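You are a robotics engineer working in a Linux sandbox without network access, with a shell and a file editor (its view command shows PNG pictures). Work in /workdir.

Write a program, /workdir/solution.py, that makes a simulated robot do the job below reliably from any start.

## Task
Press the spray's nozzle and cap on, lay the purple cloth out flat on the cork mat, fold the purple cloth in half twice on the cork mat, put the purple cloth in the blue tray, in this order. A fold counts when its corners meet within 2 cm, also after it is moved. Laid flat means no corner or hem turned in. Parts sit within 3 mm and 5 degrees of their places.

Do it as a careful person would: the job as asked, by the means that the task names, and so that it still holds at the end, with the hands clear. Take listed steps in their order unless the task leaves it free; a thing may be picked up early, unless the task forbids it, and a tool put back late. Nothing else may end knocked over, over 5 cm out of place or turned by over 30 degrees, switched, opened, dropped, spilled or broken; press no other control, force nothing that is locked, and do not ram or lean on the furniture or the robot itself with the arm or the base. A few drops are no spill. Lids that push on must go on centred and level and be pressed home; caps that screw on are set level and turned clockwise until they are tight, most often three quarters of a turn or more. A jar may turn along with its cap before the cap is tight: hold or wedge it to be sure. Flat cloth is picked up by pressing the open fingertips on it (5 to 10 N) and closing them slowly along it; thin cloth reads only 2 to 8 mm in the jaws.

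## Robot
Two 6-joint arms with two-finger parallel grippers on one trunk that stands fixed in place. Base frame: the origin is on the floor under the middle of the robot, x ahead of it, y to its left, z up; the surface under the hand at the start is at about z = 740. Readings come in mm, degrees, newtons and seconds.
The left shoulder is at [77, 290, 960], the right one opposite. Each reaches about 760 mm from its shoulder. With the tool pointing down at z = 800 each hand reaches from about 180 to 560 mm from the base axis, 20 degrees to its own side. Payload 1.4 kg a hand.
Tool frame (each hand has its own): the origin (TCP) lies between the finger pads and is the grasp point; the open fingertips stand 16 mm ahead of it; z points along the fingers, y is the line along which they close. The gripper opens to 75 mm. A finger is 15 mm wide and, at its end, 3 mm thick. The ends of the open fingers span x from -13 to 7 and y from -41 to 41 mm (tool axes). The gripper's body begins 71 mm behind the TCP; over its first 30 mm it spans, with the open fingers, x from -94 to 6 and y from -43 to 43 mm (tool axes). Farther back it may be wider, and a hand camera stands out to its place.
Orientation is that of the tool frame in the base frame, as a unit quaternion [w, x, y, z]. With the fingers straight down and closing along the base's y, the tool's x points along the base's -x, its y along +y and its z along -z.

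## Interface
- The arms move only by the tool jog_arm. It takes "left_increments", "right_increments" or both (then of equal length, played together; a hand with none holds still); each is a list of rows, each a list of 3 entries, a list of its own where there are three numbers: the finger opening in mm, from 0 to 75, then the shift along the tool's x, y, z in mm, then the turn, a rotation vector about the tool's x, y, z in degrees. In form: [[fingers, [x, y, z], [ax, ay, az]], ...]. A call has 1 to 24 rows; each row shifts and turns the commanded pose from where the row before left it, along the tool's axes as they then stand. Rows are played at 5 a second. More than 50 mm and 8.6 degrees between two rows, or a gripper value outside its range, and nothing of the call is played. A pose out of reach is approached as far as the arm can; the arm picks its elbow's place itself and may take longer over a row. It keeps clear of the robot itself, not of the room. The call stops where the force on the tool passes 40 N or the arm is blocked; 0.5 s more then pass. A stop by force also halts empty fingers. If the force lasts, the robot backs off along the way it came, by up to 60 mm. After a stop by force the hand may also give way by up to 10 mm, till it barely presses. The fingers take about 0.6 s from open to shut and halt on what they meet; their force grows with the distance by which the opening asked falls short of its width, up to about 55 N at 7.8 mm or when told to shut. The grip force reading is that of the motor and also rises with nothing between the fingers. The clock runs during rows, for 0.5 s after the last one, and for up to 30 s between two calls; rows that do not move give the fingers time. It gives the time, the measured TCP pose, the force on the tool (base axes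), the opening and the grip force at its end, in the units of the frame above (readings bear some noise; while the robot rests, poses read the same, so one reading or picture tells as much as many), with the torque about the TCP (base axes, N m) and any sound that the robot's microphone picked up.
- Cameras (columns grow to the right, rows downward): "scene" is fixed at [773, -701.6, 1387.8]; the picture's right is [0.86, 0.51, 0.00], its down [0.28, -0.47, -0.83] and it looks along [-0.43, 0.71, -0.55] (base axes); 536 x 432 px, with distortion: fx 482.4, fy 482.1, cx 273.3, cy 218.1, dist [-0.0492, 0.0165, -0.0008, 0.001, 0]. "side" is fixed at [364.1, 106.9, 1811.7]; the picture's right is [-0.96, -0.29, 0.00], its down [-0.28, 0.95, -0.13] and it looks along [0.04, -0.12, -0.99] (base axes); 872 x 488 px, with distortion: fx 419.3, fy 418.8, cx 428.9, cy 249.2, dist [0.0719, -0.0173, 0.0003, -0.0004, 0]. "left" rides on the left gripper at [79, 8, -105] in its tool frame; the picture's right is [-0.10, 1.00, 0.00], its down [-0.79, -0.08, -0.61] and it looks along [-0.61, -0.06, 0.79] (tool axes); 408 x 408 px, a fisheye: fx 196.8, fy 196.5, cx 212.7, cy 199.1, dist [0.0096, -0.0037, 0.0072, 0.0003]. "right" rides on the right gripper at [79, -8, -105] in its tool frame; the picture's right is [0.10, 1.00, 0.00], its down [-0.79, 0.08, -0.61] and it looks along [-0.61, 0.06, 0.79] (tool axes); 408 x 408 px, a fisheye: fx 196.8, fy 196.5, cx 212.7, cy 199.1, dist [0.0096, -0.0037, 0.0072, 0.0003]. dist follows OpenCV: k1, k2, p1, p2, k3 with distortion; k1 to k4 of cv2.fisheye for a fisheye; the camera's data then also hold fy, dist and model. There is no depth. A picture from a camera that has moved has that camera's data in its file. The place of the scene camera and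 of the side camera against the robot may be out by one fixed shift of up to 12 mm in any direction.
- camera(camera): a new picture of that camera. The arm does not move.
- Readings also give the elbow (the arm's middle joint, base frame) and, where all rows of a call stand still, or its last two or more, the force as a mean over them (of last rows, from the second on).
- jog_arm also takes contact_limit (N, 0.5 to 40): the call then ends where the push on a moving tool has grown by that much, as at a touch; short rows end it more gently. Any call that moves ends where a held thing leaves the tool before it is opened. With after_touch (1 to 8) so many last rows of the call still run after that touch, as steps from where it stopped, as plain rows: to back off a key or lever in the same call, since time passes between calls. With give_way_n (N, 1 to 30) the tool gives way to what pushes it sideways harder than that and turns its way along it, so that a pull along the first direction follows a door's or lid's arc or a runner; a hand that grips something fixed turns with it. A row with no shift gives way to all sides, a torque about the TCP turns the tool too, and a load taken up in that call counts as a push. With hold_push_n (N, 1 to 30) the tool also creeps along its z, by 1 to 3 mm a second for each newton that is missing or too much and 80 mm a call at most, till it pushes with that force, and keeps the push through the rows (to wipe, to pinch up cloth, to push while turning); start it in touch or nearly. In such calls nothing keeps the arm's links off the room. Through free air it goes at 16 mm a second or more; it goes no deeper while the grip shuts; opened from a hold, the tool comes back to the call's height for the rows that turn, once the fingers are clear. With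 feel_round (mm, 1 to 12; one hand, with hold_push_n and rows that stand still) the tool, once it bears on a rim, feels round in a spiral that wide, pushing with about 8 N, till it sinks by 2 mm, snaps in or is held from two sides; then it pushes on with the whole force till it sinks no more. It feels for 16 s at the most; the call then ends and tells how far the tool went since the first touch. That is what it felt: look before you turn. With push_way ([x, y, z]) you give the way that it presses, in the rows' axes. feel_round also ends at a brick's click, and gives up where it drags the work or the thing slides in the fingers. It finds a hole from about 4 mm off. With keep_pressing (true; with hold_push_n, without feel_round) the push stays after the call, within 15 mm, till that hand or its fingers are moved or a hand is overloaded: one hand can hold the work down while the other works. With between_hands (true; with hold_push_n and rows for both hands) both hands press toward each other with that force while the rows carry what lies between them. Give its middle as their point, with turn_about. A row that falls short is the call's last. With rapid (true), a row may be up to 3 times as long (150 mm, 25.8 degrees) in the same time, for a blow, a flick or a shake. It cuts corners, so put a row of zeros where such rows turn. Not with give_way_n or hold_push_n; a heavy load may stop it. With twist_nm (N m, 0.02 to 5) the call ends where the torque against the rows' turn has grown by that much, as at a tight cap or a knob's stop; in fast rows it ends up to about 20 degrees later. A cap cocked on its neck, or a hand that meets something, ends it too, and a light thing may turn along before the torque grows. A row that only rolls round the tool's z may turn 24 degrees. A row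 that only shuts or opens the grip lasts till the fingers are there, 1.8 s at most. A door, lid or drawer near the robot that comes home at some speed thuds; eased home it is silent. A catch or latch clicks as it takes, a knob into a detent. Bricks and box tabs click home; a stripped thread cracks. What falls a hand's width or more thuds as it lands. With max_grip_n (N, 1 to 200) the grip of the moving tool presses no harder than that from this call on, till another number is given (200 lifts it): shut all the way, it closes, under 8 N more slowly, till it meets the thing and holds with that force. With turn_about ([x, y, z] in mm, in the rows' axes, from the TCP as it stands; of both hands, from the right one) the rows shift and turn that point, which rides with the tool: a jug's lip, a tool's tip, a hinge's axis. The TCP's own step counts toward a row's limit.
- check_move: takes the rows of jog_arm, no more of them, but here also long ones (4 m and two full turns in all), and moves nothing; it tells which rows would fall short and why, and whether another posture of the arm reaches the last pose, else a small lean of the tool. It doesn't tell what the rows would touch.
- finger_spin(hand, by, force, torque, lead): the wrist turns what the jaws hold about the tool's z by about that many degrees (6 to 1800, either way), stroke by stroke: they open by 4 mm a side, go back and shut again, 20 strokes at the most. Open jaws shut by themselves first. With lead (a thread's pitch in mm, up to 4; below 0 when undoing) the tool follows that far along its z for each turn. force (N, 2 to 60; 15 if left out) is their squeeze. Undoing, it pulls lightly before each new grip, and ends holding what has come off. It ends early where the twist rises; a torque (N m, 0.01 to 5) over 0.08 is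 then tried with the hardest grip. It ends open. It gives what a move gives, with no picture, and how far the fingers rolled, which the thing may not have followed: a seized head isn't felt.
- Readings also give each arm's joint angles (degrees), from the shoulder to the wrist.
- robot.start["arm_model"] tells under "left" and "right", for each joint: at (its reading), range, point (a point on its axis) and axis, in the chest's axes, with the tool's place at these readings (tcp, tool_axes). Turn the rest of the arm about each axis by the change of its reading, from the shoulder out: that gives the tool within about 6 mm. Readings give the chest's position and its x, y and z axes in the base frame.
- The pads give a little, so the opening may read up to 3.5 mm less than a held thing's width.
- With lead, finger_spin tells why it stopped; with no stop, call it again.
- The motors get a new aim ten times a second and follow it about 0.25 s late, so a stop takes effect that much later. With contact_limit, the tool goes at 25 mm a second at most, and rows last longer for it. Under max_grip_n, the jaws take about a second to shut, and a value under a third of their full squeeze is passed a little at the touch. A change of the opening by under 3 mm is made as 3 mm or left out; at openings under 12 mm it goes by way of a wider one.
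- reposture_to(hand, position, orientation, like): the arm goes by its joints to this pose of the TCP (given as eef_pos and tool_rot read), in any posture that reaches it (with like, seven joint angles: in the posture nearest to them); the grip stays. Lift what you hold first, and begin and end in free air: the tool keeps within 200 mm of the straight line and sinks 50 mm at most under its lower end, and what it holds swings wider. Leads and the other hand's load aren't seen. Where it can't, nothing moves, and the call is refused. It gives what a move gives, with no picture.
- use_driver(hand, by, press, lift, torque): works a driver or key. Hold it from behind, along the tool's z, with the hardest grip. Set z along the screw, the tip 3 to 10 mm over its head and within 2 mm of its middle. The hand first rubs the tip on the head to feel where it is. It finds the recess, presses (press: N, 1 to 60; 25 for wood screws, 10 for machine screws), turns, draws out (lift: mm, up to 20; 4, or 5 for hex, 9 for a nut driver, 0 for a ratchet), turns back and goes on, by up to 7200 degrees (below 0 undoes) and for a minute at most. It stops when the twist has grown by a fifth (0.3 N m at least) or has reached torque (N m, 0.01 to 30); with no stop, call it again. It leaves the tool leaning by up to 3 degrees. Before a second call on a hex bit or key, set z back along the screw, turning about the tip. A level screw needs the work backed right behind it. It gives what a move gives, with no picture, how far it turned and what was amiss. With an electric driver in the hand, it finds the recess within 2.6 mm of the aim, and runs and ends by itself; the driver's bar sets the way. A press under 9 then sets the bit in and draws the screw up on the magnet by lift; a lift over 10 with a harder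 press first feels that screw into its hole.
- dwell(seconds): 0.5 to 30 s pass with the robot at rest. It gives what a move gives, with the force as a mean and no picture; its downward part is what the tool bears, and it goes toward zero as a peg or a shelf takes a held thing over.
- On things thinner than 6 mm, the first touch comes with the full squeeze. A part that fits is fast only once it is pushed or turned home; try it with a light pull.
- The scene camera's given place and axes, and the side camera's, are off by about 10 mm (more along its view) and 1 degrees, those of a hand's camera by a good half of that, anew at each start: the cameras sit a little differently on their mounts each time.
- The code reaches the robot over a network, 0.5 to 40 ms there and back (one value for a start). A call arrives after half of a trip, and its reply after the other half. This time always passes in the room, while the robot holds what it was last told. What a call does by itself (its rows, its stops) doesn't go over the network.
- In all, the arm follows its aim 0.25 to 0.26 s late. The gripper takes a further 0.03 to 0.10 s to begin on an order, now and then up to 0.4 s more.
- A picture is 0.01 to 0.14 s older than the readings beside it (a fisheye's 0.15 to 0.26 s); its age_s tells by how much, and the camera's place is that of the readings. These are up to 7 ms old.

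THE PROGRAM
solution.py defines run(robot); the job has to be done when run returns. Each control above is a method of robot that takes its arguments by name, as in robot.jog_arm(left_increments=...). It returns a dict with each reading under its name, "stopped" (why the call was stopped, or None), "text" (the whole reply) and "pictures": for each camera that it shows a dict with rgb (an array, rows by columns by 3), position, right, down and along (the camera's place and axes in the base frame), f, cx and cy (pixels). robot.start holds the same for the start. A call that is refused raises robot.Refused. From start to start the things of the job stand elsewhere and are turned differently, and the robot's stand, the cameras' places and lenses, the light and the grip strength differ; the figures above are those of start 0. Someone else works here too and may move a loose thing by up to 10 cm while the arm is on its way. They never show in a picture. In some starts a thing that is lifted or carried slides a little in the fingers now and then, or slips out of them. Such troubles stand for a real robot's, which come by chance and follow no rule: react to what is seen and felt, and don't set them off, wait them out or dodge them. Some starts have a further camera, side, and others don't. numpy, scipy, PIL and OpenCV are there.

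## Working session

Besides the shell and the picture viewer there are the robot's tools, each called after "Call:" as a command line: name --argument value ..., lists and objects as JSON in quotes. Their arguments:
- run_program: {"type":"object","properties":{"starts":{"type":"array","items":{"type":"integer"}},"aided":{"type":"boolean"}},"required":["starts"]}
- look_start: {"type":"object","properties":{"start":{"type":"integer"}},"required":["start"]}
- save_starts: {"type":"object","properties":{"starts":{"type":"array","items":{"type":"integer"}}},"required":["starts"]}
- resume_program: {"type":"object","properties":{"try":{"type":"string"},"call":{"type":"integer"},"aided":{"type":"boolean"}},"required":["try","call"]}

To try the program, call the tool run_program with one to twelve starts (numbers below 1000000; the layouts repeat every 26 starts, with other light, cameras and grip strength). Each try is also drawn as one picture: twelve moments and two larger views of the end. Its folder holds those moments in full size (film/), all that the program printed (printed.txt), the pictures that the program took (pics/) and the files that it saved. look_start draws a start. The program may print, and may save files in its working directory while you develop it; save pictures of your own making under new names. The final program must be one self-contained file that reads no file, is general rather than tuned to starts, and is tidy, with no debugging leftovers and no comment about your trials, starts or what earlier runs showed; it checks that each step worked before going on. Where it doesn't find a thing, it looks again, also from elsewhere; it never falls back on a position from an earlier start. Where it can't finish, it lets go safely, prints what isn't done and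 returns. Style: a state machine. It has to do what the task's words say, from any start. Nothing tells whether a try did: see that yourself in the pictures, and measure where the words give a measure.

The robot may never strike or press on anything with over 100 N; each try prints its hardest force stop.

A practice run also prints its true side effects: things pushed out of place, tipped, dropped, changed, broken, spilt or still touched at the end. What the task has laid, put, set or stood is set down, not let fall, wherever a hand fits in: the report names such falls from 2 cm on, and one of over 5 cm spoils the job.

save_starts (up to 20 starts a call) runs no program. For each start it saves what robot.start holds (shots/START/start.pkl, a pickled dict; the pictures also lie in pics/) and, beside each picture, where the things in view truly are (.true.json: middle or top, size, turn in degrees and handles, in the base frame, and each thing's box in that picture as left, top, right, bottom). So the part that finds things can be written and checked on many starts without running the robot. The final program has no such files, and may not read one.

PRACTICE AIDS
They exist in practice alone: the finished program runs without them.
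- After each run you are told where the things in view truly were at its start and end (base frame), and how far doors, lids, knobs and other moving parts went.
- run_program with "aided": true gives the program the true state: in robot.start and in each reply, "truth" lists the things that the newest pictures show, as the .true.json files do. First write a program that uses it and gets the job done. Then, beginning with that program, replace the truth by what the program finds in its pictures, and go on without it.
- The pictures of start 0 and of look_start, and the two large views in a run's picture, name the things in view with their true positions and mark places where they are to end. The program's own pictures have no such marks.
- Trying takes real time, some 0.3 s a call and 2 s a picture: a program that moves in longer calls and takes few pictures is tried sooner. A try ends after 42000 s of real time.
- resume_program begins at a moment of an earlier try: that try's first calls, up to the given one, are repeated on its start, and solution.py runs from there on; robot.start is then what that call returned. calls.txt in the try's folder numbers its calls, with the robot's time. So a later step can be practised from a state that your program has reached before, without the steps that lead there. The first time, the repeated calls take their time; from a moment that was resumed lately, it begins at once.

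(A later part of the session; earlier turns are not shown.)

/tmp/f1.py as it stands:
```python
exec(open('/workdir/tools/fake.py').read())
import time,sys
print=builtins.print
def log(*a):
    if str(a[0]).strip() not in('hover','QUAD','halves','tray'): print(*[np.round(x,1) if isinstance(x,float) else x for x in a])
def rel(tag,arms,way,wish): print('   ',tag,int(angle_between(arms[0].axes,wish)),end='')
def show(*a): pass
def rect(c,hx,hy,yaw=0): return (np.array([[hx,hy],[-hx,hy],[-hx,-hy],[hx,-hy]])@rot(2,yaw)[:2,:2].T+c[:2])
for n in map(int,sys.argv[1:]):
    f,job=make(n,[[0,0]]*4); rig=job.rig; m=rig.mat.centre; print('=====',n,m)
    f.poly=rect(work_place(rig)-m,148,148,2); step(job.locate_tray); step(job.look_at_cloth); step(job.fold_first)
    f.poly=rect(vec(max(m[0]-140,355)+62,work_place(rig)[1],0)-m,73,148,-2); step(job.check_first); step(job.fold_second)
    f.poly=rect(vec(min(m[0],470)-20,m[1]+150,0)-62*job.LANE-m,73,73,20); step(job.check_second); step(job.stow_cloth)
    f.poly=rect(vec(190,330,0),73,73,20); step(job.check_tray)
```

Call:
run_program --starts '[0,1,2,3,5,6,10,13,18,21,23,24]' --aided true

```text
start 0: the program ran to its end; ended at 1242 s after 800 calls; force stops 0; side effects: none; picture: runs/118_start0/film.png
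truly, at the start (base frame, mm): screen spray bottle middle [486.0, -245.0, 797.0], turned -74.0 degrees; black spray nozzle middle [389.0, -268.0, 748.0], turned 77.0 degrees; teal spray cap middle [341.0, -250.0, 753.0], turned 71.0 degrees; purple cloth middle [371.0, 322.0, 759.0], its own corners [[451.0, 321.0, 743.0], [423.0, 248.0, 741.0], [302.0, 335.0, 741.0], [381.0, 419.0, 741.0]], 24% lying open; cork mat top [438.0, -20.0, 743.0], turned -90.0 degrees; blue tray top [633.0, 310.0, 744.0], turned -90.0 degrees; new display middle [391.0, -406.0, 755.0], turned -90.0 degrees; cracked display middle [458.0, -557.0, 775.0], turned -90.0 degrees; blue keypad cover middle [458.0, -583.0, 777.0], turned -90.0 degrees; small parts board middle [463.0, -406.0, 746.0], turned -90.0 degrees; red scrap tray middle [463.0, -751.0, 752.0], turned -90.0 degrees
truly, at the end (base frame, mm): screen spray bottle middle [486.0, -245.0, 797.0], turned -74.0 degrees; black spray nozzle middle [389.0, -268.0, 748.0], turned 77.0 degrees; teal spray cap middle [341.0, -250.0, 753.0], turned 71.0 degrees; purple cloth middle [356.0, 7.0, 746.0], its own corners [[431.0, 152.0, 752.0], [432.0, 144.0, 748.0], [413.0, -141.0, 765.0], [415.0, -134.0, 754.0]], 51% lying open; cork mat top [438.0, -20.0, 743.0], turned -90.0 degrees; blue tray top [633.0, 312.0, 744.0], turned -90.0 degrees; blue tray middle [633.0, 312.0, 755.0], turned -90.0 degrees; new display middle [391.0, -406.0, 755.0], turned -90.0 degrees; small parts board middle [463.0, -406.0, 746.0], turned -90.0 degrees; cracked display middle [458.0, -557.0, 775.0], turned -90.0 degrees

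start 1: the program ran to its end; ended at 1206 s after 817 calls; force stops 0; side effects: none; picture: runs/118_start1/film.png
truly, at the start (base frame, mm): screen spray bottle middle [488.0, -296.0, 797.0], turned 156.0 degrees; black spray nozzle middle [517.0, -355.0, 748.0], turned 59.0 degrees; teal spray cap middle [403.0, -334.0, 753.0], turned -171.0 degrees; purple cloth middle [458.0, 277.0, 761.0], its own corners [[535.0, 284.0, 752.0], [497.0, 222.0, 741.0], [389.0, 252.0, 741.0], [397.0, 376.0, 741.0]], 30% lying open; cork mat top [538.0, -70.0, 743.0], turned -90.0 degrees; blue tray top [733.0, 260.0, 744.0], turned -90.0 degrees; new display middle [491.0, -456.0, 755.0], turned -90.0 degrees; cracked display middle [558.0, -607.0, 775.0], turned -90.0 degrees; small parts board middle [563.0, -456.0, 746.0], turned -90.0 degrees; blue keypad cover middle [558.0, -633.0, 777.0], turned -90.0 degrees
truly, at the end (base frame, mm): screen spray bottle middle [488.0, -296.0, 797.0], turned 156.0 degrees; black spray nozzle middle [517.0, -355.0, 748.0], turned 59.0 degrees; teal spray cap middle [403.0, -334.0, 753.0], turned -171.0 degrees; purple cloth middle [710.0, 266.0, 750.0], its own corners [[661.0, 198.0, 752.0], [664.0, 199.0, 765.0], [659.0, 173.0, 747.0], [667.0, 178.0, 751.0]], 27% lying open; cork mat top [538.0, -70.0, 743.0], turned -90.0 degrees; blue tray top [733.0, 263.0, 744.0], turned -91.0 degrees; blue tray middle [733.0, 263.0, 755.0], turned -91.0 degrees; new display middle [491.0, -456.0, 755.0], turned -90.0 degrees; small parts board middle [563.0, -456.0, 746.0], turned -90.0 degrees

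start 2: the program ran to its end; ended at 1228 s after 775 calls; force stops 0; side effects: none; picture: runs/118_start2/film.png
truly, at the start (base frame, mm): screen spray bottle middle [296.0, -282.0, 797.0], turned -51.0 degrees; black spray nozzle middle [410.0, -270.0, 748.0], turned 41.0 degrees; teal spray cap middle [606.0, -227.0, 753.0], turned -101.0 degrees; purple cloth middle [356.0, 263.0, 757.0], its own corners [[438.0, 274.0, 742.0], [401.0, 203.0, 741.0], [280.0, 263.0, 741.0], [301.0, 387.0, 741.0]], 32% lying open; cork mat top [388.0, -20.0, 743.0], turned -90.0 degrees; blue tray top [583.0, 310.0, 744.0], turned -90.0 degrees; new display middle [341.0, -406.0, 755.0], turned -90.0 degrees; cracked display middle [408.0, -557.0, 775.0], turned -90.0 degrees; blue keypad cover middle [408.0, -583.0, 777.0], turned -90.0 degrees; small parts board middle [413.0, -406.0, 746.0], turned -90.0 degrees; blue tray middle [583.0, 310.0, 755.0], turned -90.0 degrees; red scrap tray middle [413.0, -751.0, 752.0], turned -90.0 degrees; keypad cellphone leaflet middle [647.0, -583.0, 873.0], turned -90.0 degrees
truly, at the end (base frame, mm): screen spray bottle middle [296.0, -282.0, 797.0], turned -51.0 degrees; black spray nozzle middle [410.0, -270.0, 748.0], turned 41.0 degrees; teal spray cap middle [606.0, -227.0, 753.0], turned -101.0 degrees; purple cloth middle [389.0, -4.0, 746.0], its own corners [[241.0, 142.0, 744.0], [525.0, 136.0, 744.0], [534.0, -145.0, 753.0], [280.0, -142.0, 745.0]], 95% lying open; cork mat top [388.0, -20.0, 743.0], turned -90.0 degrees; blue tray top [583.0, 310.0, 744.0], turned -90.0 degrees; blue tray middle [583.0, 310.0, 755.0], turned -90.0 degrees; small parts board middle [413.0, -406.0, 746.0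], turned -90.0 degrees; new display middle [341.0, -406.0, 755.0], turned -90.0 degrees; blue keypad cover middle [408.0, -583.0, 777.0], turned -90.0 degrees; keypad cellphone leaflet middle [647.0, -583.0, 873.0], turned -90.0 degrees

start 3: the program ran to its end; ended at 1235 s after 828 calls; force stops 0; side effects: none; picture: runs/118_start3/film.png
truly, at the start (base frame, mm): screen spray bottle middle [352.0, -407.0, 797.0], turned -98.0 degrees; black spray nozzle middle [435.0, -234.0, 748.0], turned -66.0 degrees; teal spray cap middle [425.0, -281.0, 753.0], turned -25.0 degrees; purple cloth middle [435.0, 336.0, 760.0], its own corners [[512.0, 374.0, 743.0], [502.0, 288.0, 742.0], [373.0, 289.0, 741.0], [401.0, 379.0, 793.0]], 24% lying open; cork mat top [488.0, -20.0, 743.0], turned -90.0 degrees; blue tray top [683.0, 310.0, 744.0], turned -90.0 degrees; new display middle [441.0, -406.0, 755.0], turned -90.0 degrees; cracked display middle [508.0, -557.0, 775.0], turned -90.0 degrees; blue keypad cover middle [508.0, -583.0, 777.0], turned -90.0 degrees; small parts board middle [513.0, -406.0, 746.0], turned -90.0 degrees
truly, at the end (base frame, mm): screen spray bottle middle [352.0, -407.0, 797.0], turned -98.0 degrees; black spray nozzle middle [435.0, -234.0, 748.0], turned -66.0 degrees; teal spray cap middle [425.0, -281.0, 753.0], turned -25.0 degrees; purple cloth middle [525.0, -44.0, 751.0], its own corners [[600.0, 128.0, 762.0], [501.0, -124.0, 781.0], [498.0, -162.0, 744.0], [378.0, 35.0, 744.0]], 54% lying open; cork mat top [488.0, -20.0, 743.0], turned -90.0 degrees; blue tray top [683.0, 315.0, 744.0], turned -91.0 degrees; blue tray middle [683.0, 315.0, 755.0], turned -91.0 degrees; small parts board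 middle [513.0, -406.0, 746.0], turned -90.0 degrees; new display middle [441.0, -406.0, 755.0], turned -90.0 degrees; cracked display middle [508.0, -557.0, 775.0], turned -90.0 degrees; blue keypad cover middle [508.0, -583.0, 777.0], turned -90.0 degrees

start 5: the program ran to its end; ended at 1237 s after 830 calls; force stops 0; side effects: none; picture: runs/118_start5/film.png
truly, at the start (base frame, mm): screen spray bottle middle [431.0, -272.0, 797.0], turned 127.0 degrees; black spray nozzle middle [368.0, -245.0, 748.0], turned -67.0 degrees; teal spray cap middle [328.0, -317.0, 753.0], turned 93.0 degrees; purple cloth middle [437.0, 316.0, 762.0], its own corners [[512.0, 361.0, 742.0], [512.0, 274.0, 741.0], [378.0, 270.0, 741.0], [401.0, 403.0, 741.0]], 26% lying open; cork mat top [488.0, -20.0, 743.0], turned -90.0 degrees; blue tray top [683.0, 310.0, 744.0], turned -90.0 degrees; new display middle [441.0, -406.0, 755.0], turned -90.0 degrees
truly, at the end (base frame, mm): screen spray bottle middle [431.0, -272.0, 797.0], turned 127.0 degrees; black spray nozzle middle [368.0, -245.0, 748.0], turned -67.0 degrees; teal spray cap middle [328.0, -317.0, 753.0], turned 93.0 degrees; purple cloth middle [526.0, -21.0, 752.0], its own corners [[623.0, 131.0, 751.0], [612.0, -141.0, 757.0], [625.0, -127.0, 754.0], [440.0, 35.0, 744.0]], 53% lying open; cork mat top [488.0, -20.0, 743.0], turned -90.0 degrees; blue tray top [683.0, 310.0, 744.0], turned -90.0 degrees; blue tray middle [683.0, 310.0, 755.0], turned -90.0 degrees; small parts board middle [513.0, -406.0, 746.0], turned -90.0 degrees; new display middle [441.0, -406.0, 755.0], turned -90.0 degrees

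start 6: the program ran to its end; ended at 1247 s after 852 calls; force stops 0; side effects: none; picture: runs/118_start6/film.png
truly, at the start (base frame, mm): screen spray bottle middle [599.0, -309.0, 797.0], turned 13.0 degrees; black spray nozzle middle [357.0, -319.0, 748.0], turned -60.0 degrees; teal spray cap middle [430.0, -328.0, 753.0], turned -111.0 degrees; purple cloth middle [398.0, 292.0, 759.0], its own corners [[478.0, 321.0, 741.0], [451.0, 239.0, 742.0], [314.0, 256.0, 741.0], [339.0, 386.0, 741.0]], 28% lying open; cork mat top [438.0, -70.0, 743.0], turned -90.0 degrees; blue tray top [633.0, 260.0, 744.0], turned -90.0 degrees; new display middle [391.0, -456.0, 755.0], turned -90.0 degrees; cracked display middle [458.0, -607.0, 775.0], turned -90.0 degrees; small parts board middle [463.0, -456.0, 746.0], turned -90.0 degrees; blue keypad cover middle [458.0, -633.0, 777.0], turned -90.0 degrees
truly, at the end (base frame, mm): screen spray bottle middle [599.0, -309.0, 797.0], turned 13.0 degrees; black spray nozzle middle [357.0, -319.0, 748.0], turned -60.0 degrees; teal spray cap middle [430.0, -328.0, 753.0], turned -111.0 degrees; purple cloth middle [441.0, -43.0, 746.0], its own corners [[299.0, -192.0, 744.0], [559.0, -181.0, 756.0], [588.0, 95.0, 746.0], [303.0, 100.0, 756.0]], 92% lying open; cork mat top [438.0, -70.0, 743.0], turned -90.0 degrees; blue tray top [633.0, 265.0, 744.0], turned -91.0 degrees; blue tray middle [633.0, 265.0, 755.0], turned -91.0 degrees; small parts board middle [463.0, -456.0, 746.0], turned -90.0 degrees; new display middle [391.0, -456.0, 755.0], turned -90.0 degrees; cracked display middle [458.0, -607.0, 775.0], turned -90.0 degrees; blue keypad cover middle [458.0, -633.0, 777.0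], turned -90.0 degrees; keypad cellphone leaflet middle [697.0, -633.0, 873.0], turned -90.0 degrees

start 10: the program ran to its end; ended at 1202 s after 740 calls; force stops 0; side effects: none; picture: runs/118_start10/film.png
truly, at the start (base frame, mm): screen spray bottle middle [462.0, -277.0, 797.0], turned -55.0 degrees; black spray nozzle middle [406.0, -268.0, 748.0], turned -148.0 degrees; teal spray cap middle [629.0, -252.0, 753.0], turned 48.0 degrees; purple cloth middle [473.0, 343.0, 759.0], its own corners [[556.0, 360.0, 741.0], [523.0, 282.0, 742.0], [387.0, 318.0, 741.0], [416.0, 461.0, 741.0]], 31% lying open; cork mat top [538.0, -20.0, 743.0], turned -90.0 degrees; blue tray top [733.0, 310.0, 744.0], turned -90.0 degrees; new display middle [491.0, -406.0, 755.0], turned -90.0 degrees; cracked display middle [558.0, -557.0, 775.0], turned -90.0 degrees; blue keypad cover middle [558.0, -583.0, 777.0], turned -90.0 degrees; small parts board middle [563.0, -406.0, 746.0], turned -90.0 degrees
truly, at the end (base frame, mm): screen spray bottle middle [462.0, -277.0, 797.0], turned -55.0 degrees; black spray nozzle middle [406.0, -268.0, 748.0], turned -148.0 degrees; teal spray cap middle [573.0, -247.0, 753.0], turned -130.0 degrees; purple cloth middle [539.0, -6.0, 745.0], its own corners [[685.0, 135.0, 744.0], [398.0, 138.0, 757.0], [391.0, -149.0, 751.0], [675.0, -138.0, 749.0]], 97% lying open; cork mat top [538.0, -20.0, 743.0], turned -90.0 degrees; blue tray top [733.0, 310.0, 744.0], turned -90.0 degrees; new display middle [491.0, -406.0, 755.0], turned -90.0 degrees; small parts board middle [563.0, -406.0, 746.0], turned -90.0 degrees; blue tray middle [733.0, 310.0, 755.0], turned -90.0 degrees

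start 13: the program ran to its end; ended at 1203 s after 832 calls; force stops 0; side effects: none; picture: runs/118_start13/film.png
truly, at the start (base frame, mm): screen spray bottle middle [483.0, -340.0, 797.0], turned -126.0 degrees; black spray nozzle middle [547.0, -359.0, 748.0], turned -7.0 degrees; teal spray cap middle [553.0, -301.0, 753.0], turned 38.0 degrees; purple cloth middle [456.0, 293.0, 760.0], its own corners [[522.0, 349.0, 742.0], [541.0, 237.0, 744.0], [377.0, 265.0, 741.0], [452.0, 407.0, 747.0]], 26% lying open; cork mat top [488.0, -70.0, 743.0], turned -90.0 degrees; blue tray top [683.0, 260.0, 744.0], turned -90.0 degrees; new display middle [441.0, -456.0, 755.0], turned -90.0 degrees; cracked display middle [508.0, -607.0, 775.0], turned -90.0 degrees; small parts board middle [513.0, -456.0, 746.0], turned -90.0 degrees; blue keypad cover middle [508.0, -633.0, 777.0], turned -90.0 degrees
truly, at the end (base frame, mm): screen spray bottle middle [483.0, -340.0, 797.0], turned -126.0 degrees; black spray nozzle middle [547.0, -359.0, 748.0], turned -7.0 degrees; teal spray cap middle [553.0, -301.0, 753.0], turned 38.0 degrees; purple cloth middle [393.0, -66.0, 752.0], its own corners [[318.0, -89.0, 744.0], [315.0, -101.0, 747.0], [321.0, -116.0, 744.0], [330.0, 58.0, 752.0]], 29% lying open; cork mat top [488.0, -70.0, 743.0], turned -90.0 degrees; blue tray top [684.0, 264.0, 744.0], turned -91.0 degrees; new display middle [441.0, -456.0, 755.0], turned -90.0 degrees; small parts board middle [513.0, -456.0, 746.0], turned -90.0 degrees; blue tray middle [684.0, 264.0, 755.0], turned -91.0 degrees

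start 18: the program ran to its end; ended at 1219 s after 743 calls; force stops 0; side effects: none; picture: runs/118_start18/film.png
truly, at the start (base frame, mm): screen spray bottle middle [549.0, -191.0, 797.0], turned 0.0 degrees; black spray nozzle middle [313.0, -230.0, 748.0], turned 25.0 degrees; teal spray cap middle [471.0, -260.0, 753.0], turned 61.0 degrees; purple cloth middle [378.0, 318.0, 758.0], its own corners [[451.0, 365.0, 742.0], [455.0, 282.0, 743.0], [313.0, 261.0, 741.0], [305.0, 397.0, 741.0]], 29% lying open; cork mat top [438.0, 30.0, 743.0], turned -90.0 degrees; blue tray top [633.0, 360.0, 744.0], turned -90.0 degrees; new display middle [391.0, -356.0, 755.0], turned -90.0 degrees; cracked display middle [458.0, -507.0, 775.0], turned -90.0 degrees; blue keypad cover middle [458.0, -533.0, 777.0], turned -90.0 degrees; small parts board middle [463.0, -356.0, 746.0], turned -90.0 degrees; red scrap tray middle [463.0, -701.0, 752.0], turned -90.0 degrees
truly, at the end (base frame, mm): screen spray bottle middle [549.0, -190.0, 797.0], turned 1.0 degrees; black spray nozzle middle [313.0, -230.0, 748.0], turned 25.0 degrees; teal spray cap middle [471.0, -260.0, 753.0], turned 61.0 degrees; purple cloth middle [384.0, -68.0, 752.0], its own corners [[458.0, -123.0, 744.0], [454.0, -126.0, 750.0], [443.0, -122.0, 748.0], [444.0, -121.0, 763.0]], 26% lying open; cork mat top [438.0, 30.0, 743.0], turned -90.0 degrees; blue tray top [633.0, 360.0, 744.0], turned -90.0 degrees; new display middle [391.0, -356.0, 755.0], turned -90.0 degrees; small parts board middle [463.0, -356.0, 746.0], turned -90.0 degrees; cracked display middle [458.0, -507.0, 775.0], turned -90.0 degrees; blue keypad cover middle [458.0, -533.0, 777.0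], turned -90.0 degrees; blue tray middle [633.0, 360.0, 755.0], turned -90.0 degrees

start 21: the program ran to its end; ended at 1218 s after 848 calls; force stops 0; side effects: none; picture: runs/118_start21/film.png
truly, at the start (base frame, mm): screen spray bottle middle [459.0, -352.0, 797.0], turned 105.0 degrees; black spray nozzle middle [360.0, -349.0, 748.0], turned -110.0 degrees; teal spray cap middle [541.0, -288.0, 753.0], turned -133.0 degrees; purple cloth middle [468.0, 273.0, 759.0], its own corners [[557.0, 279.0, 749.0], [516.0, 208.0, 741.0], [399.0, 274.0, 741.0], [425.0, 387.0, 741.0]], 31% lying open; cork mat top [538.0, -70.0, 743.0], turned -90.0 degrees; blue tray top [733.0, 260.0, 744.0], turned -90.0 degrees; new display middle [491.0, -456.0, 755.0], turned -90.0 degrees; cracked display middle [558.0, -607.0, 775.0], turned -90.0 degrees; blue keypad cover middle [558.0, -633.0, 777.0], turned -90.0 degrees; small parts board middle [563.0, -456.0, 746.0], turned -90.0 degrees
truly, at the end (base frame, mm): screen spray bottle middle [459.0, -352.0, 797.0], turned 105.0 degrees; black spray nozzle middle [360.0, -349.0, 748.0], turned -110.0 degrees; teal spray cap middle [541.0, -288.0, 753.0], turned -133.0 degrees; purple cloth middle [734.0, 266.0, 749.0], its own corners [[684.0, 180.0, 749.0], [685.0, 182.0, 755.0], [699.0, 186.0, 756.0], [699.0, 172.0, 747.0]], 26% lying open; cork mat top [538.0, -70.0, 743.0], turned -90.0 degrees; blue tray top [733.0, 262.0, 744.0], turned -91.0 degrees; blue tray middle [733.0, 262.0, 755.0], turned -91.0 degrees; new display middle [491.0, -456.0, 755.0], turned -90.0 degrees; small parts board middle [563.0, -456.0, 746.0], turned -90.0 degrees

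start 23: the program ran to its end; ended at 1221 s after 786 calls; force stops 0; side effects: none; picture: runs/118_start23/film.png
truly, at the start (base frame, mm): screen spray bottle middle [651.0, -265.0, 797.0], turned -25.0 degrees; black spray nozzle middle [417.0, -266.0, 748.0], turned 78.0 degrees; teal spray cap middle [362.0, -373.0, 753.0], turned -177.0 degrees; purple cloth middle [456.0, 295.0, 758.0], its own corners [[540.0, 304.0, 741.0], [505.0, 225.0, 747.0], [371.0, 290.0, 741.0], [474.0, 379.0, 744.0]], 26% lying open; cork mat top [488.0, -20.0, 743.0], turned -90.0 degrees; blue tray top [683.0, 310.0, 744.0], turned -90.0 degrees; new display middle [441.0, -406.0, 755.0], turned -90.0 degrees; steel display retainer middle [508.0, -557.0, 775.0], turned -90.0 degrees; cracked display middle [508.0, -557.0, 775.0], turned -90.0 degrees; blue keypad cover middle [508.0, -583.0, 777.0], turned -90.0 degrees; small parts board middle [513.0, -406.0, 746.0], turned -90.0 degrees
truly, at the end (base frame, mm): screen spray bottle middle [651.0, -265.0, 797.0], turned -25.0 degrees; black spray nozzle middle [417.0, -266.0, 748.0], turned 78.0 degrees; teal spray cap middle [362.0, -373.0, 753.0], turned -177.0 degrees; purple cloth middle [475.0, 16.0, 745.0], its own corners [[339.0, 167.0, 749.0], [334.0, -113.0, 761.0], [605.0, -135.0, 750.0], [601.0, 135.0, 744.0]], 95% lying open; cork mat top [488.0, -20.0, 743.0], turned -90.0 degrees; blue tray top [683.0, 311.0, 744.0], turned -90.0 degrees; blue tray middle [683.0, 311.0, 755.0], turned -90.0 degrees; small parts board middle [513.0, -406.0, 746.0], turned -90.0 degrees; new display middle [441.0, -406.0, 755.0], turned -90.0 degrees; steel display retainer middle [508.0,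 -557.0, 775.0], turned -90.0 degrees; cracked display middle [508.0, -557.0, 775.0], turned -90.0 degrees; blue keypad cover middle [508.0, -583.0, 777.0], turned -90.0 degrees; keypad cellphone leaflet middle [747.0, -583.0, 873.0], turned -90.0 degrees

start 24: the program ran to its end; ended at 1201 s after 762 calls; force stops 0; side effects: none; picture: runs/118_start24/film.png
truly, at the start (base frame, mm): screen spray bottle middle [491.0, -282.0, 797.0], turned 170.0 degrees; black spray nozzle middle [417.0, -315.0, 748.0], turned -79.0 degrees; teal spray cap middle [336.0, -267.0, 753.0], turned 73.0 degrees; purple cloth middle [449.0, 335.0, 761.0], its own corners [[523.0, 326.0, 750.0], [482.0, 254.0, 746.0], [388.0, 341.0, 741.0], [456.0, 447.0, 741.0]], 25% lying open; cork mat top [488.0, -20.0, 743.0], turned -90.0 degrees; blue tray top [683.0, 310.0, 744.0], turned -90.0 degrees; new display middle [441.0, -406.0, 755.0], turned -90.0 degrees; cracked display middle [508.0, -557.0, 775.0], turned -90.0 degrees; blue keypad cover middle [508.0, -583.0, 777.0], turned -90.0 degrees; small parts board middle [513.0, -406.0, 746.0], turned -90.0 degrees
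truly, at the end (base frame, mm): screen spray bottle middle [491.0, -282.0, 797.0], turned 170.0 degrees; black spray nozzle middle [417.0, -315.0, 748.0], turned -79.0 degrees; teal spray cap middle [336.0, -267.0, 753.0], turned 73.0 degrees; purple cloth middle [560.0, -40.0, 756.0], its own corners [[486.0, -33.0, 744.0], [485.0, -41.0, 757.0], [488.0, -51.0, 765.0], [572.0, 113.0, 765.0]], 23% lying open; cork mat top [488.0, -20.0, 743.0], turned -90.0 degrees; blue tray top [683.0, 311.0, 744.0], turned -90.0 degrees; blue tray middle [683.0, 311.0, 755.0], turned -90.0 degrees; small parts board middle [513.0, -406.0, 746.0], turned -90.0 degrees; new display middle [441.0, -406.0, 755.0], turned -90.0 degrees
```

```bash
cd /workdir && python3 tools/line.py 118_ | cut -c1-330
```

```text
118/0 24 F 49 R> 87 R> 97 R< 97 |282s M1[21,15,-6][8,4,0] p> 85 R< 97 |457s M1[-39,13,0][5,16,-1] p> 54 R< 96 R> 96 R< 97 |732s M1[-21,8,-11][20,-5,-7] p> 49 R< 55 R> 97 R< 94 R> 97 R< 97 R> 97 R< 98 |1199s
118/1 30 F 33 R< 71 R> 97 R< 92 R> 97 |315s M1[-20,14,9][14,-5,-3] p> 93 R !cloth_left_the_fingers 42 p> 76 R< 94 |601s M1[-1,25,-8][-1,8,-6] p !_did_not_get_the_cloth 49 R< 52 p> 94 |816s M1[-9,-1,-6][21,6,6] p> 52 R< 95 R> 100 |1042s M1[11,0,-9][2,-20,-6] M2:26 !_did_not_get_the_cloth M2:27 T32 DONE
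118/2 32 F 26 R< 37 R> 79 R> 96 R< 99 |318s M1[42,4,-12][4,-3,-10] p> 82 R< 98 |496s M1[8,14,10][2,10,-7] M2:152 F 51 R< 69 R> 90 R< 93 R> 90 R< 92 R> 89 R< 91 R> 90 R< 91 R> 94 R< 93 R>
118/3 24 F 41 R> 44 p> 42 p< 55 R> 98 R< 98 |398s M1[-1,19,-9][-8,8,-3] M2:22 T19 F 54 R< 98 |614s M1[11,9,-4][-9,1,-1] M2:46 F 38 R> 51 R< 95 R> 96 |911s M1[6,13,-12][6,7,-11] p> 92 R !_now_the_measured_one) !_(it_left_the_fingers) 18 F 21 p !s_now_the_measured_one 26 F 28 R>
118/5 26 F 35 R> 44 R< 48 p> 70 R< 96 |329s M1[9,9,-2][2,5,-9] M2:26 F 27 R> 32 p< 68 R> 98 |633s M1[-14,19,0][-13,4,-15] p> 53 R< 94 R> 98 R< 95 |932s M1[-23,17,-9][-29,19,-12] p> 54 R< 63 R> 95 |1140s M1[-15,13,-5][21,17,0] p>
118/6 28 F 30 R> 53 p< 96 |216s M1[48,24,3][8,7,-1] p> 90 R< 97 R> 94 R< 98 |496s M1[-13,29,-5][7,18,-7] p> 93 |597s !_now_the_measured_one) 32 R> 54 R< 98 |765s M1[-10,7,2][-6,7,-1] M2:134 F 28 R> 83 R< 99 |994s M1[5,13,-15][-3,-4,-14] M2:33 T23 DONE F 53 R< 98 R>
118/10 31 F 29 R< 67 R> 97 R< 98 R> 95 R< 98 R> 98 R< 99 R> 97 |516s M1[-30,15,-1][51,34,-6] p> 43 p< 75 R> 94 R< 96 R !_now_the_measured_one) 38 p> 38 p< 50 R> 95 R< 94 R> 96 R< 97
118/13 26 F 26 R> 40 p< 93 R> 96 |286s M1[-11,2,-9][-5,4,-2] M2:36 T31 F 22 R< 40 R> 54 R< 96 R> 98 |688s M1[-10,13,-14][-14,5,-1] M2:40 F 32 R< 45 R> 64 R< 97 |983s M1[-8,10,-1][7,8,-2] M2:10 T9 DONE F 25 R< 29
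118/18 29 F 35 R> 46 R< 81 p !_(it_left_the_fingers) 38 p> 46 R< 64 R> 88 R !_now_the_measured_one) 37 p> 80 R< 98 p> 96 R< 97 p> 96 R< 94 R> 95 R< 97 p> 95 |980s M1[-6,11,-1][21,14,7] p> 51 R< 98 |1136s M1[-10,13,0][7,7,-8]
118/21 31 F 34 R< 40 R> 85 R< 98 |276s M1[-1,12,-7][23,14,-5] p> 51 R< 83 R> 98 |516s M1[-9,9,-3][3,-3,-3] M2:28 T25 DONE F 57 R !_(it_left_the_fingers) 57 p> 76 R< 92 R> 98 R< 93 R> 98 |996s M1[-15,23,-11][16,2,-1] p> 95 |1099s M1[2,4,-14][11,17,-4] M2:19
118/23 26 F 33 R< 46 R> 87 R< 99 |271s M1[-5,14,-16][4,2,-13] M2:138 F 42 R> 90 R< 97 |501s M1[-12,1,0][14,7,-1] M2:18 T17 DONE F 34 R !_now_the_measured_one) 28 p> 30 p< 34 p> 35 F 35 R< 64 R> 97 R !_now_the_measured_one) 33 p< 50 R>
118/24 25 F 31 R< 34 p> 32 p< 54 R> 93 R !_(it_left_the_fingers) 40 p> 68 p< 96 R> 94 R< 99 |622s M1[-5,16,-12][0,6,-2] M2:66 F 44 R> 87 R< 98 |855s M1[-9,18,-8][1,2,-6] M2:32 T37 DONE F 25 R< 27 p< 24 p>
```

```bash
cd /workdir && V=30 python3 tools/f1.py 118_ | cut -c1-220; cat tools/f1.py
```

```text
118/0 0.97 a1:high,lean1:28  | w1.7 s[4,7,1] g[1,-2,2] dn[32,17] ld[21,15,6] b[2,2][5,-2] | w1.9 s[2,-2,13] g[1,-13,12] dn[20,-9] ld[7,-4,0] b[3,-4][3,-4]
118/0 0.97 a1:low,lean1:15  | w2.3 s[1,0,1] g[0,-13,2] dn[1,10] ld[-38,16,0] b[16,-4][16,-5] | w1.7 s[0,-4,6] g[1,-9,9] dn[12,-11] ld[6,-15,1] b[-7,1][-8,1]
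118/0 0.97 a1:low,lean1:28  | w2.7 s[-4,-3,1] g[1,-10,19] dn[1,10] ld[-20,9,11] b[4,0][6,-3] | w2.1 s[3,12,1] g[1,0,2] dn[37,1] ld[20,6,7] b[-14,2][-14,2]
118/1 0.97 a1:high,lean1:28  | w1.6 s[2,-1,7] g[1,-10,-1] dn[-8,14] ld[-19,15,-9] b[8,-1][6,-2] | w1.6 s[9,1,10] g[2,10,2] dn[33,15] ld[14,6,3] b[-6,-5][-7,-4]
118/1 0.94 a1:low,lean1:15  | w1.9 s[6,12,1] g[-1,0,1] dn[20,19] ld[0,25,8] b[-2,1][0,-2] | w1.6 s[1,-1,2] g[2,-8,9] dn[12,-4] ld[-1,-8,6] b[2,0][-1,-2]
118/1 0.94 a1:high,lean1:15  | w1.6 s[1,-2,1] g[0,-14,0] dn[28,-10] ld[-9,-2,6] b[1,14][2,11] | w1.9 s[6,-1,9] g[3,-4,12] dn[44,-1] ld[20,-7,-6] b[-20,2][-20,1]
118/1 1.0 a1:high,lean1:28  | w1.9 s[1,1,4] g[0,-5,4] dn[20,13] ld[11,0,9] b[-7,2][-12,-2] | w1.1 s[10,-3,1] g[4,2,11] dn[36,7] ld[2,20,6] b[-13,1][-14,1]
118/10 0.97 a1:low,lean1:15  | w1.8 s[1,1,7] g[3,-8,11] dn[-17,13] ld[-29,17,1] b[19,-4][19,-4] | w1.8 s[0,-4,9] g[0,-6,-1] dn[87,-20] ld[53,-31,6] b[-49,13][-50,14]
118/13 0.96 a1:low,lean1:15  | w1.7 s[1,-2,8] g[0,-6,14] dn[-11,18] ld[-11,1,9] b[10,-5][8,-8] | w1.2 s[0,-1,1] g[1,-5,11] dn[2,-5] ld[-5,-4,2] b[-4,3][-5,3]
118/13 0.98 a1:low,lean1:15  | w1.4 s[2,0,1] g[0,-8,-2] dn[20,10] ld[-10,14,14] b[-6,1][-6,1] | w1.7 s[-2,-3,7] g[1,-15,11] dn[-5,-8] ld[-13,-6,1] b[2,-5][1,-6]
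118/13 0.97 a1:high,lean1:15  | w1.7 s[7,-1,1] g[0,-15,18] dn[13,6] ld[-8,10,1] b[5,0][5,-4] | w2.0 s[4,-1,1] g[1,-7,7] dn[13,-1] ld[8,-8,2] b[7,-5][6,-8]
118/18 0.95 a1:high,lean1:15  | w1.3 s[1,0,5] g[2,-2,4] dn[5,19] ld[-7,11,1] b[10,1][11,0] | w1.8 s[14,2,8] g[1,-14,10] dn[31,-15] ld[20,-16,-7] b[-27,5][-28,5]
118/18 0.98 a1:low,lean1:28  | w1.6 s[3,-2,1] g[2,-11,-2] dn[-1,8] ld[-9,14,0] b[4,1][4,0] | w1.9 s[0,-1,8] g[1,4,16] dn[22,6] ld[19,-6,21] b[-18,-2][-19,-1]
118/2 0.99 a1:low,lean1:15  | w2.0 s[10,14,1] g[1,2,-13] dn[55,11] ld[42,3,12] b[-6,7][-6,5] | w2.3 s[1,1,1] g[0,-5,-1] dn[17,1] ld[4,3,10] b[8,-5][2,-10]
118/2 0.98 a1:low,lean1:15  | w1.7 s[-1,1,4] g[1,-3,1] dn[19,14] ld[8,14,-10] b[14,2][13,2] | w1.7 s[-1,0,4] g[1,-6,11] dn[2,-7] ld[2,-10,7] b[-2,1][-2,1]
118/21 0.98 a1:low,lean1:28  | w2.0 s[0,1,4] g[1,-4,-1] dn[12,14] ld[-2,12,7] b[-4,3][-3,3] | w2.0 s[11,-1,1] g[2,-10,10] dn[26,-9] ld[22,-16,5] b[-9,3][-9,2]
118/21 0.98 a1:low,lean1:28  | w2.0 s[0,0,1] g[0,-6,1] dn[8,13] ld[-9,9,3] b[10,0][9,-2] | w2.7 s[0,0,4] g[2,2,9] dn[29,3] ld[3,3,3] b[-6,2][-6,2]
118/21 0.98 a1:low,lean1:28  | w1.6 s[3,-2,1] g[4,-10,13] dn[11,12] ld[-15,24,11] b[7,-2][7,-1] | w2.3 s[1,7,11] g[2,-3,12] dn[43,1] ld[17,-2,1] b[-7,0][-8,-2]
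118/21 0.95 a1:high,lean1:15  | w1.6 s[2,-1,6] g[0,-5,8] dn[10,13] ld[1,4,14] b[-4,2][-4,2] | w1.6 s[1,0,1] g[0,-12,0] dn[12,-12] ld[9,-18,4] b[6,1][9,2]
118/23 0.99 a1:low,lean1:15  | w2.2 s[3,-1,1] g[0,-13,0] dn[13,9] ld[-5,14,16] b[1,1][1,1] | w1.8 s[6,9,1] g[1,-2,2] dn[14,0] ld[4,-2,13] b[-1,1][-2,1]
118/23 0.97 a1:low,lean1:28  | w1.5 s[5,-1,10] g[1,-13,12] dn[-4,6] ld[-12,1,0] b[3,1][3,0] | w1.8 s[2,0,12] g[1,-13,10] dn[23,-10] ld[14,-7,1] b[-6,-1][-7,-1]
118/24 0.99 a1:low,lean1:28  | w1.6 s[1,4,1] g[0,-6,0] dn[11,15] ld[-4,16,12] b[2,0][2,-1] | w2.1 s[0,-2,6] g[1,-13,9] dn[14,-16] ld[0,-6,2] b[-13,6][-15,4]
118/24 0.98 a1:low,lean1:15  | w1.6 s[1,-2,1] g[1,-2,0] dn[9,20] ld[-9,18,8] b[5,-2][5,-4] | w1.9 s[0,1,6] g[1,-3,0] dn[6,-2] ld[1,-2,6] b[-2,0][-3,0]
118/3 0.98 a1:low,lean1:28  | w1.7 s[-1,2,1] g[-1,-5,1] dn[20,16] ld[0,19,9] b[6,-2][7,-4] | w1.7 s[1,-2,3] g[1,-13,5] dn[0,-14] ld[-8,-9,3] b[-2,2][-2,1]
118/3 0.98 a1:low,lean1:28  | w2.0 s[1,3,11] g[2,-4,9] dn[29,14] ld[11,9,4] b[-14,2][-14,2] | w2.0 s[-1,0,8] g[3,-12,10] dn[-3,-6] ld[-9,-1,1] b[2,-4][1,-5]
118/3 0.96 a1:low,lean1:15  | w2.0 s[-1,-2,1] g[-2,-12,0] dn[23,10] ld[6,13,12] b[3,2][3,2] | w1.7 s[1,0,1] g[3,-8,10] dn[21,-1] ld[6,-7,11] b[5,-1][3,-1]
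118/5 0.96 a1:high,lean1:28  | w1.9 s[1,0,9] g[1,2,16] dn[19,22] ld[9,10,2] b[2,-2][5,-5] | w2.2 s[-4,4,2] g[0,-14,3] dn[23,-11] ld[1,-5,9] b[3,1][1,-2]
118/5 0.98 a1:high,lean1:15  | w1.5 s[1,-3,6] g[1,-8,10] dn[18,12] ld[-15,19,0] b[-3,1][-1,-1] | w2.6 s[0,-1,1] g[0,-13,-8] dn[32,-9] ld[-13,-3,15] b[9,2][6,-1]
118/5 0.95 a1:low,lean1:28  | w2.6 s[-4,12,3] g[0,1,5] dn[41,23] ld[-23,17,9] b[-6,-2][-6,-6] | w2.2 s[3,0,3] g[1,-14,2] dn[-3,-18] ld[-29,-20,12] b[7,5][12,8]
118/5 0.95 a1:low,lean1:28  | w1.9 s[0,-2,1] g[1,-13,-1] dn[-10,9] ld[-16,12,5] b[12,1][30,-11] | w1.9 s[11,4,11] g[2,-19,14] dn[39,-14] ld[21,-17,0] b[-11,5][-15,10]
118/6 0.96 a1:low,lean1:15  | w1.8 s[0,1,1] g[1,0,-1] dn[50,16] ld[49,22,-3] b[-5,2][-5,2] | w1.6 s[1,-2,6] g[1,8,4] dn[28,6] ld[9,-7,1] b[-11,2][-10,1]
118/6 0.98 a1:high,lean1:28  | w1.8 s[6,12,1] g[1,0,1] dn[14,21] ld[-13,29,5] b[3,-2][3,-2] | w1.8 s[3,-2,11] g[1,-19,3] dn[35,-25] ld[7,-18,7] b[-3,6][-4,4]
118/6 0.98 a1:low,lean1:28  | w1.8 s[1,-1,1] g[1,-12,12] dn[-10,5] ld[-10,8,-2] b[10,1][6,-2] | w2.1 s[-2,10,13] g[0,-3,10] dn[-1,-2] ld[-5,-8,1] b[-1,2][-2,3]
118/6 0.99 a1:low,lean1:15  | w1.8 s[4,7,1] g[0,-3,3] dn[23,17] ld[4,13,15] b[2,1][2,1] | w2.1 s[4,-4,10] g[0,-16,-1] dn[18,-13] ld[-3,4,14] b[3,1][3,-2]
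l 34 g [1,-6,2] [1,6,4] miss [-8,14,6] [12,6,7] top [-3,13,11] [10,5,7] bottom [4,-2,3] [5,4,3]
r 34 g [1,-8,9] [1,7,4] miss [5,-6,4] [13,7,4] top [0,-7,7] [10,7,7] bottom [-4,1,1] [8,3,0]
# usage: f1.py RUNGLOB : fold 1 per hand: sight (true corner - seen), grip (corner - tip), down and laid (top - bottom; onward, inward, z), bottom shift
import sys,glob,re,numpy as np
def nums(s): return [float(x) for x in re.findall(r'-?\d+\.?\d*',s)]
def cs(s): return {int(k):np.array(nums(v)) for k,v in re.findall(r'(\d):\[([^]]*)\]',s)}
def hands(l): return {m[1]:(float(m[2]),cs(m[3])) for m in re.finditer(r'([lr]) w(\d+\.\d) \([^)]*\)((?: \d:\[[^]]*\])*)',l)}
I=lambda a:str(np.round(a).astype(int).tolist()).replace(' ','')
if __name__=='__main__':
 rows=[]
 for g in sys.argv[1:]:
  for d in sorted(glob.glob(f'/workdir/runs/{g}*')):
    on=False
    for l in open(d+'/dev.txt'):
        if 'TRUE look' in l: o=nums(l.split('look')[1])[0]
        if 'STATE fold_first' in l: on=True; v=''; H={}; S=[]
        if 'DRAW fold1' in l: v=re.sub(r"[' {}]|\.0",'',l.split('fold1')[1].strip())
        if on:
            if ' corner [' in l: S.append(cs(l))
            for t in('pulled','down','laid'):
                if f' {t} l' in l: H[t]=hands(l)
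            if 'MISS1' in l and 'laid' in H:
                on=False; s=''
                for n,a in enumerate('lr'):
                    w,c=H['pulled'][a]
                    if len(c)!=1 or len(H['down'][a][1])<2 or len(H['laid'][a][1])<2: s+=' | ?'; continue
                    k=list(c)[0]; b=[j for j in H['laid'][a][1] if j!=k][0]; D,L=H['down'][a][1],H['laid'][a][1]
                    s+=f' | w{w} s{I(S[n].get(k,0))} g{I(c[k])} dn{I((D[k]-D[b])[:2])} ld{I(L[k]-L[b])} b{I(D[b][:2])}{I(L[b][:2])}'
                    rows.append(np.r_[n,w,c[k],L[k]-L[b],L[k],L[b]])
                print(d.split('/')[-1].replace('_start','/'),o,v[:int(__import__('os').environ.get('V',40))],s)
 R=np.array(rows)
 for n in (0,1):
    r=R[R[:,0]==n]; m=np.median(r,0); s=1.48*np.median(abs(r-m),0); print('lr'[n],len(r),'g',I(m[2:5]),I(s[2:5]),'miss',I(m[5:8]),I(s[5:8]),'top',I(m[8:11]),I(s[8:11]),'bottom',I(m[11:]),I(s[11:]))
```

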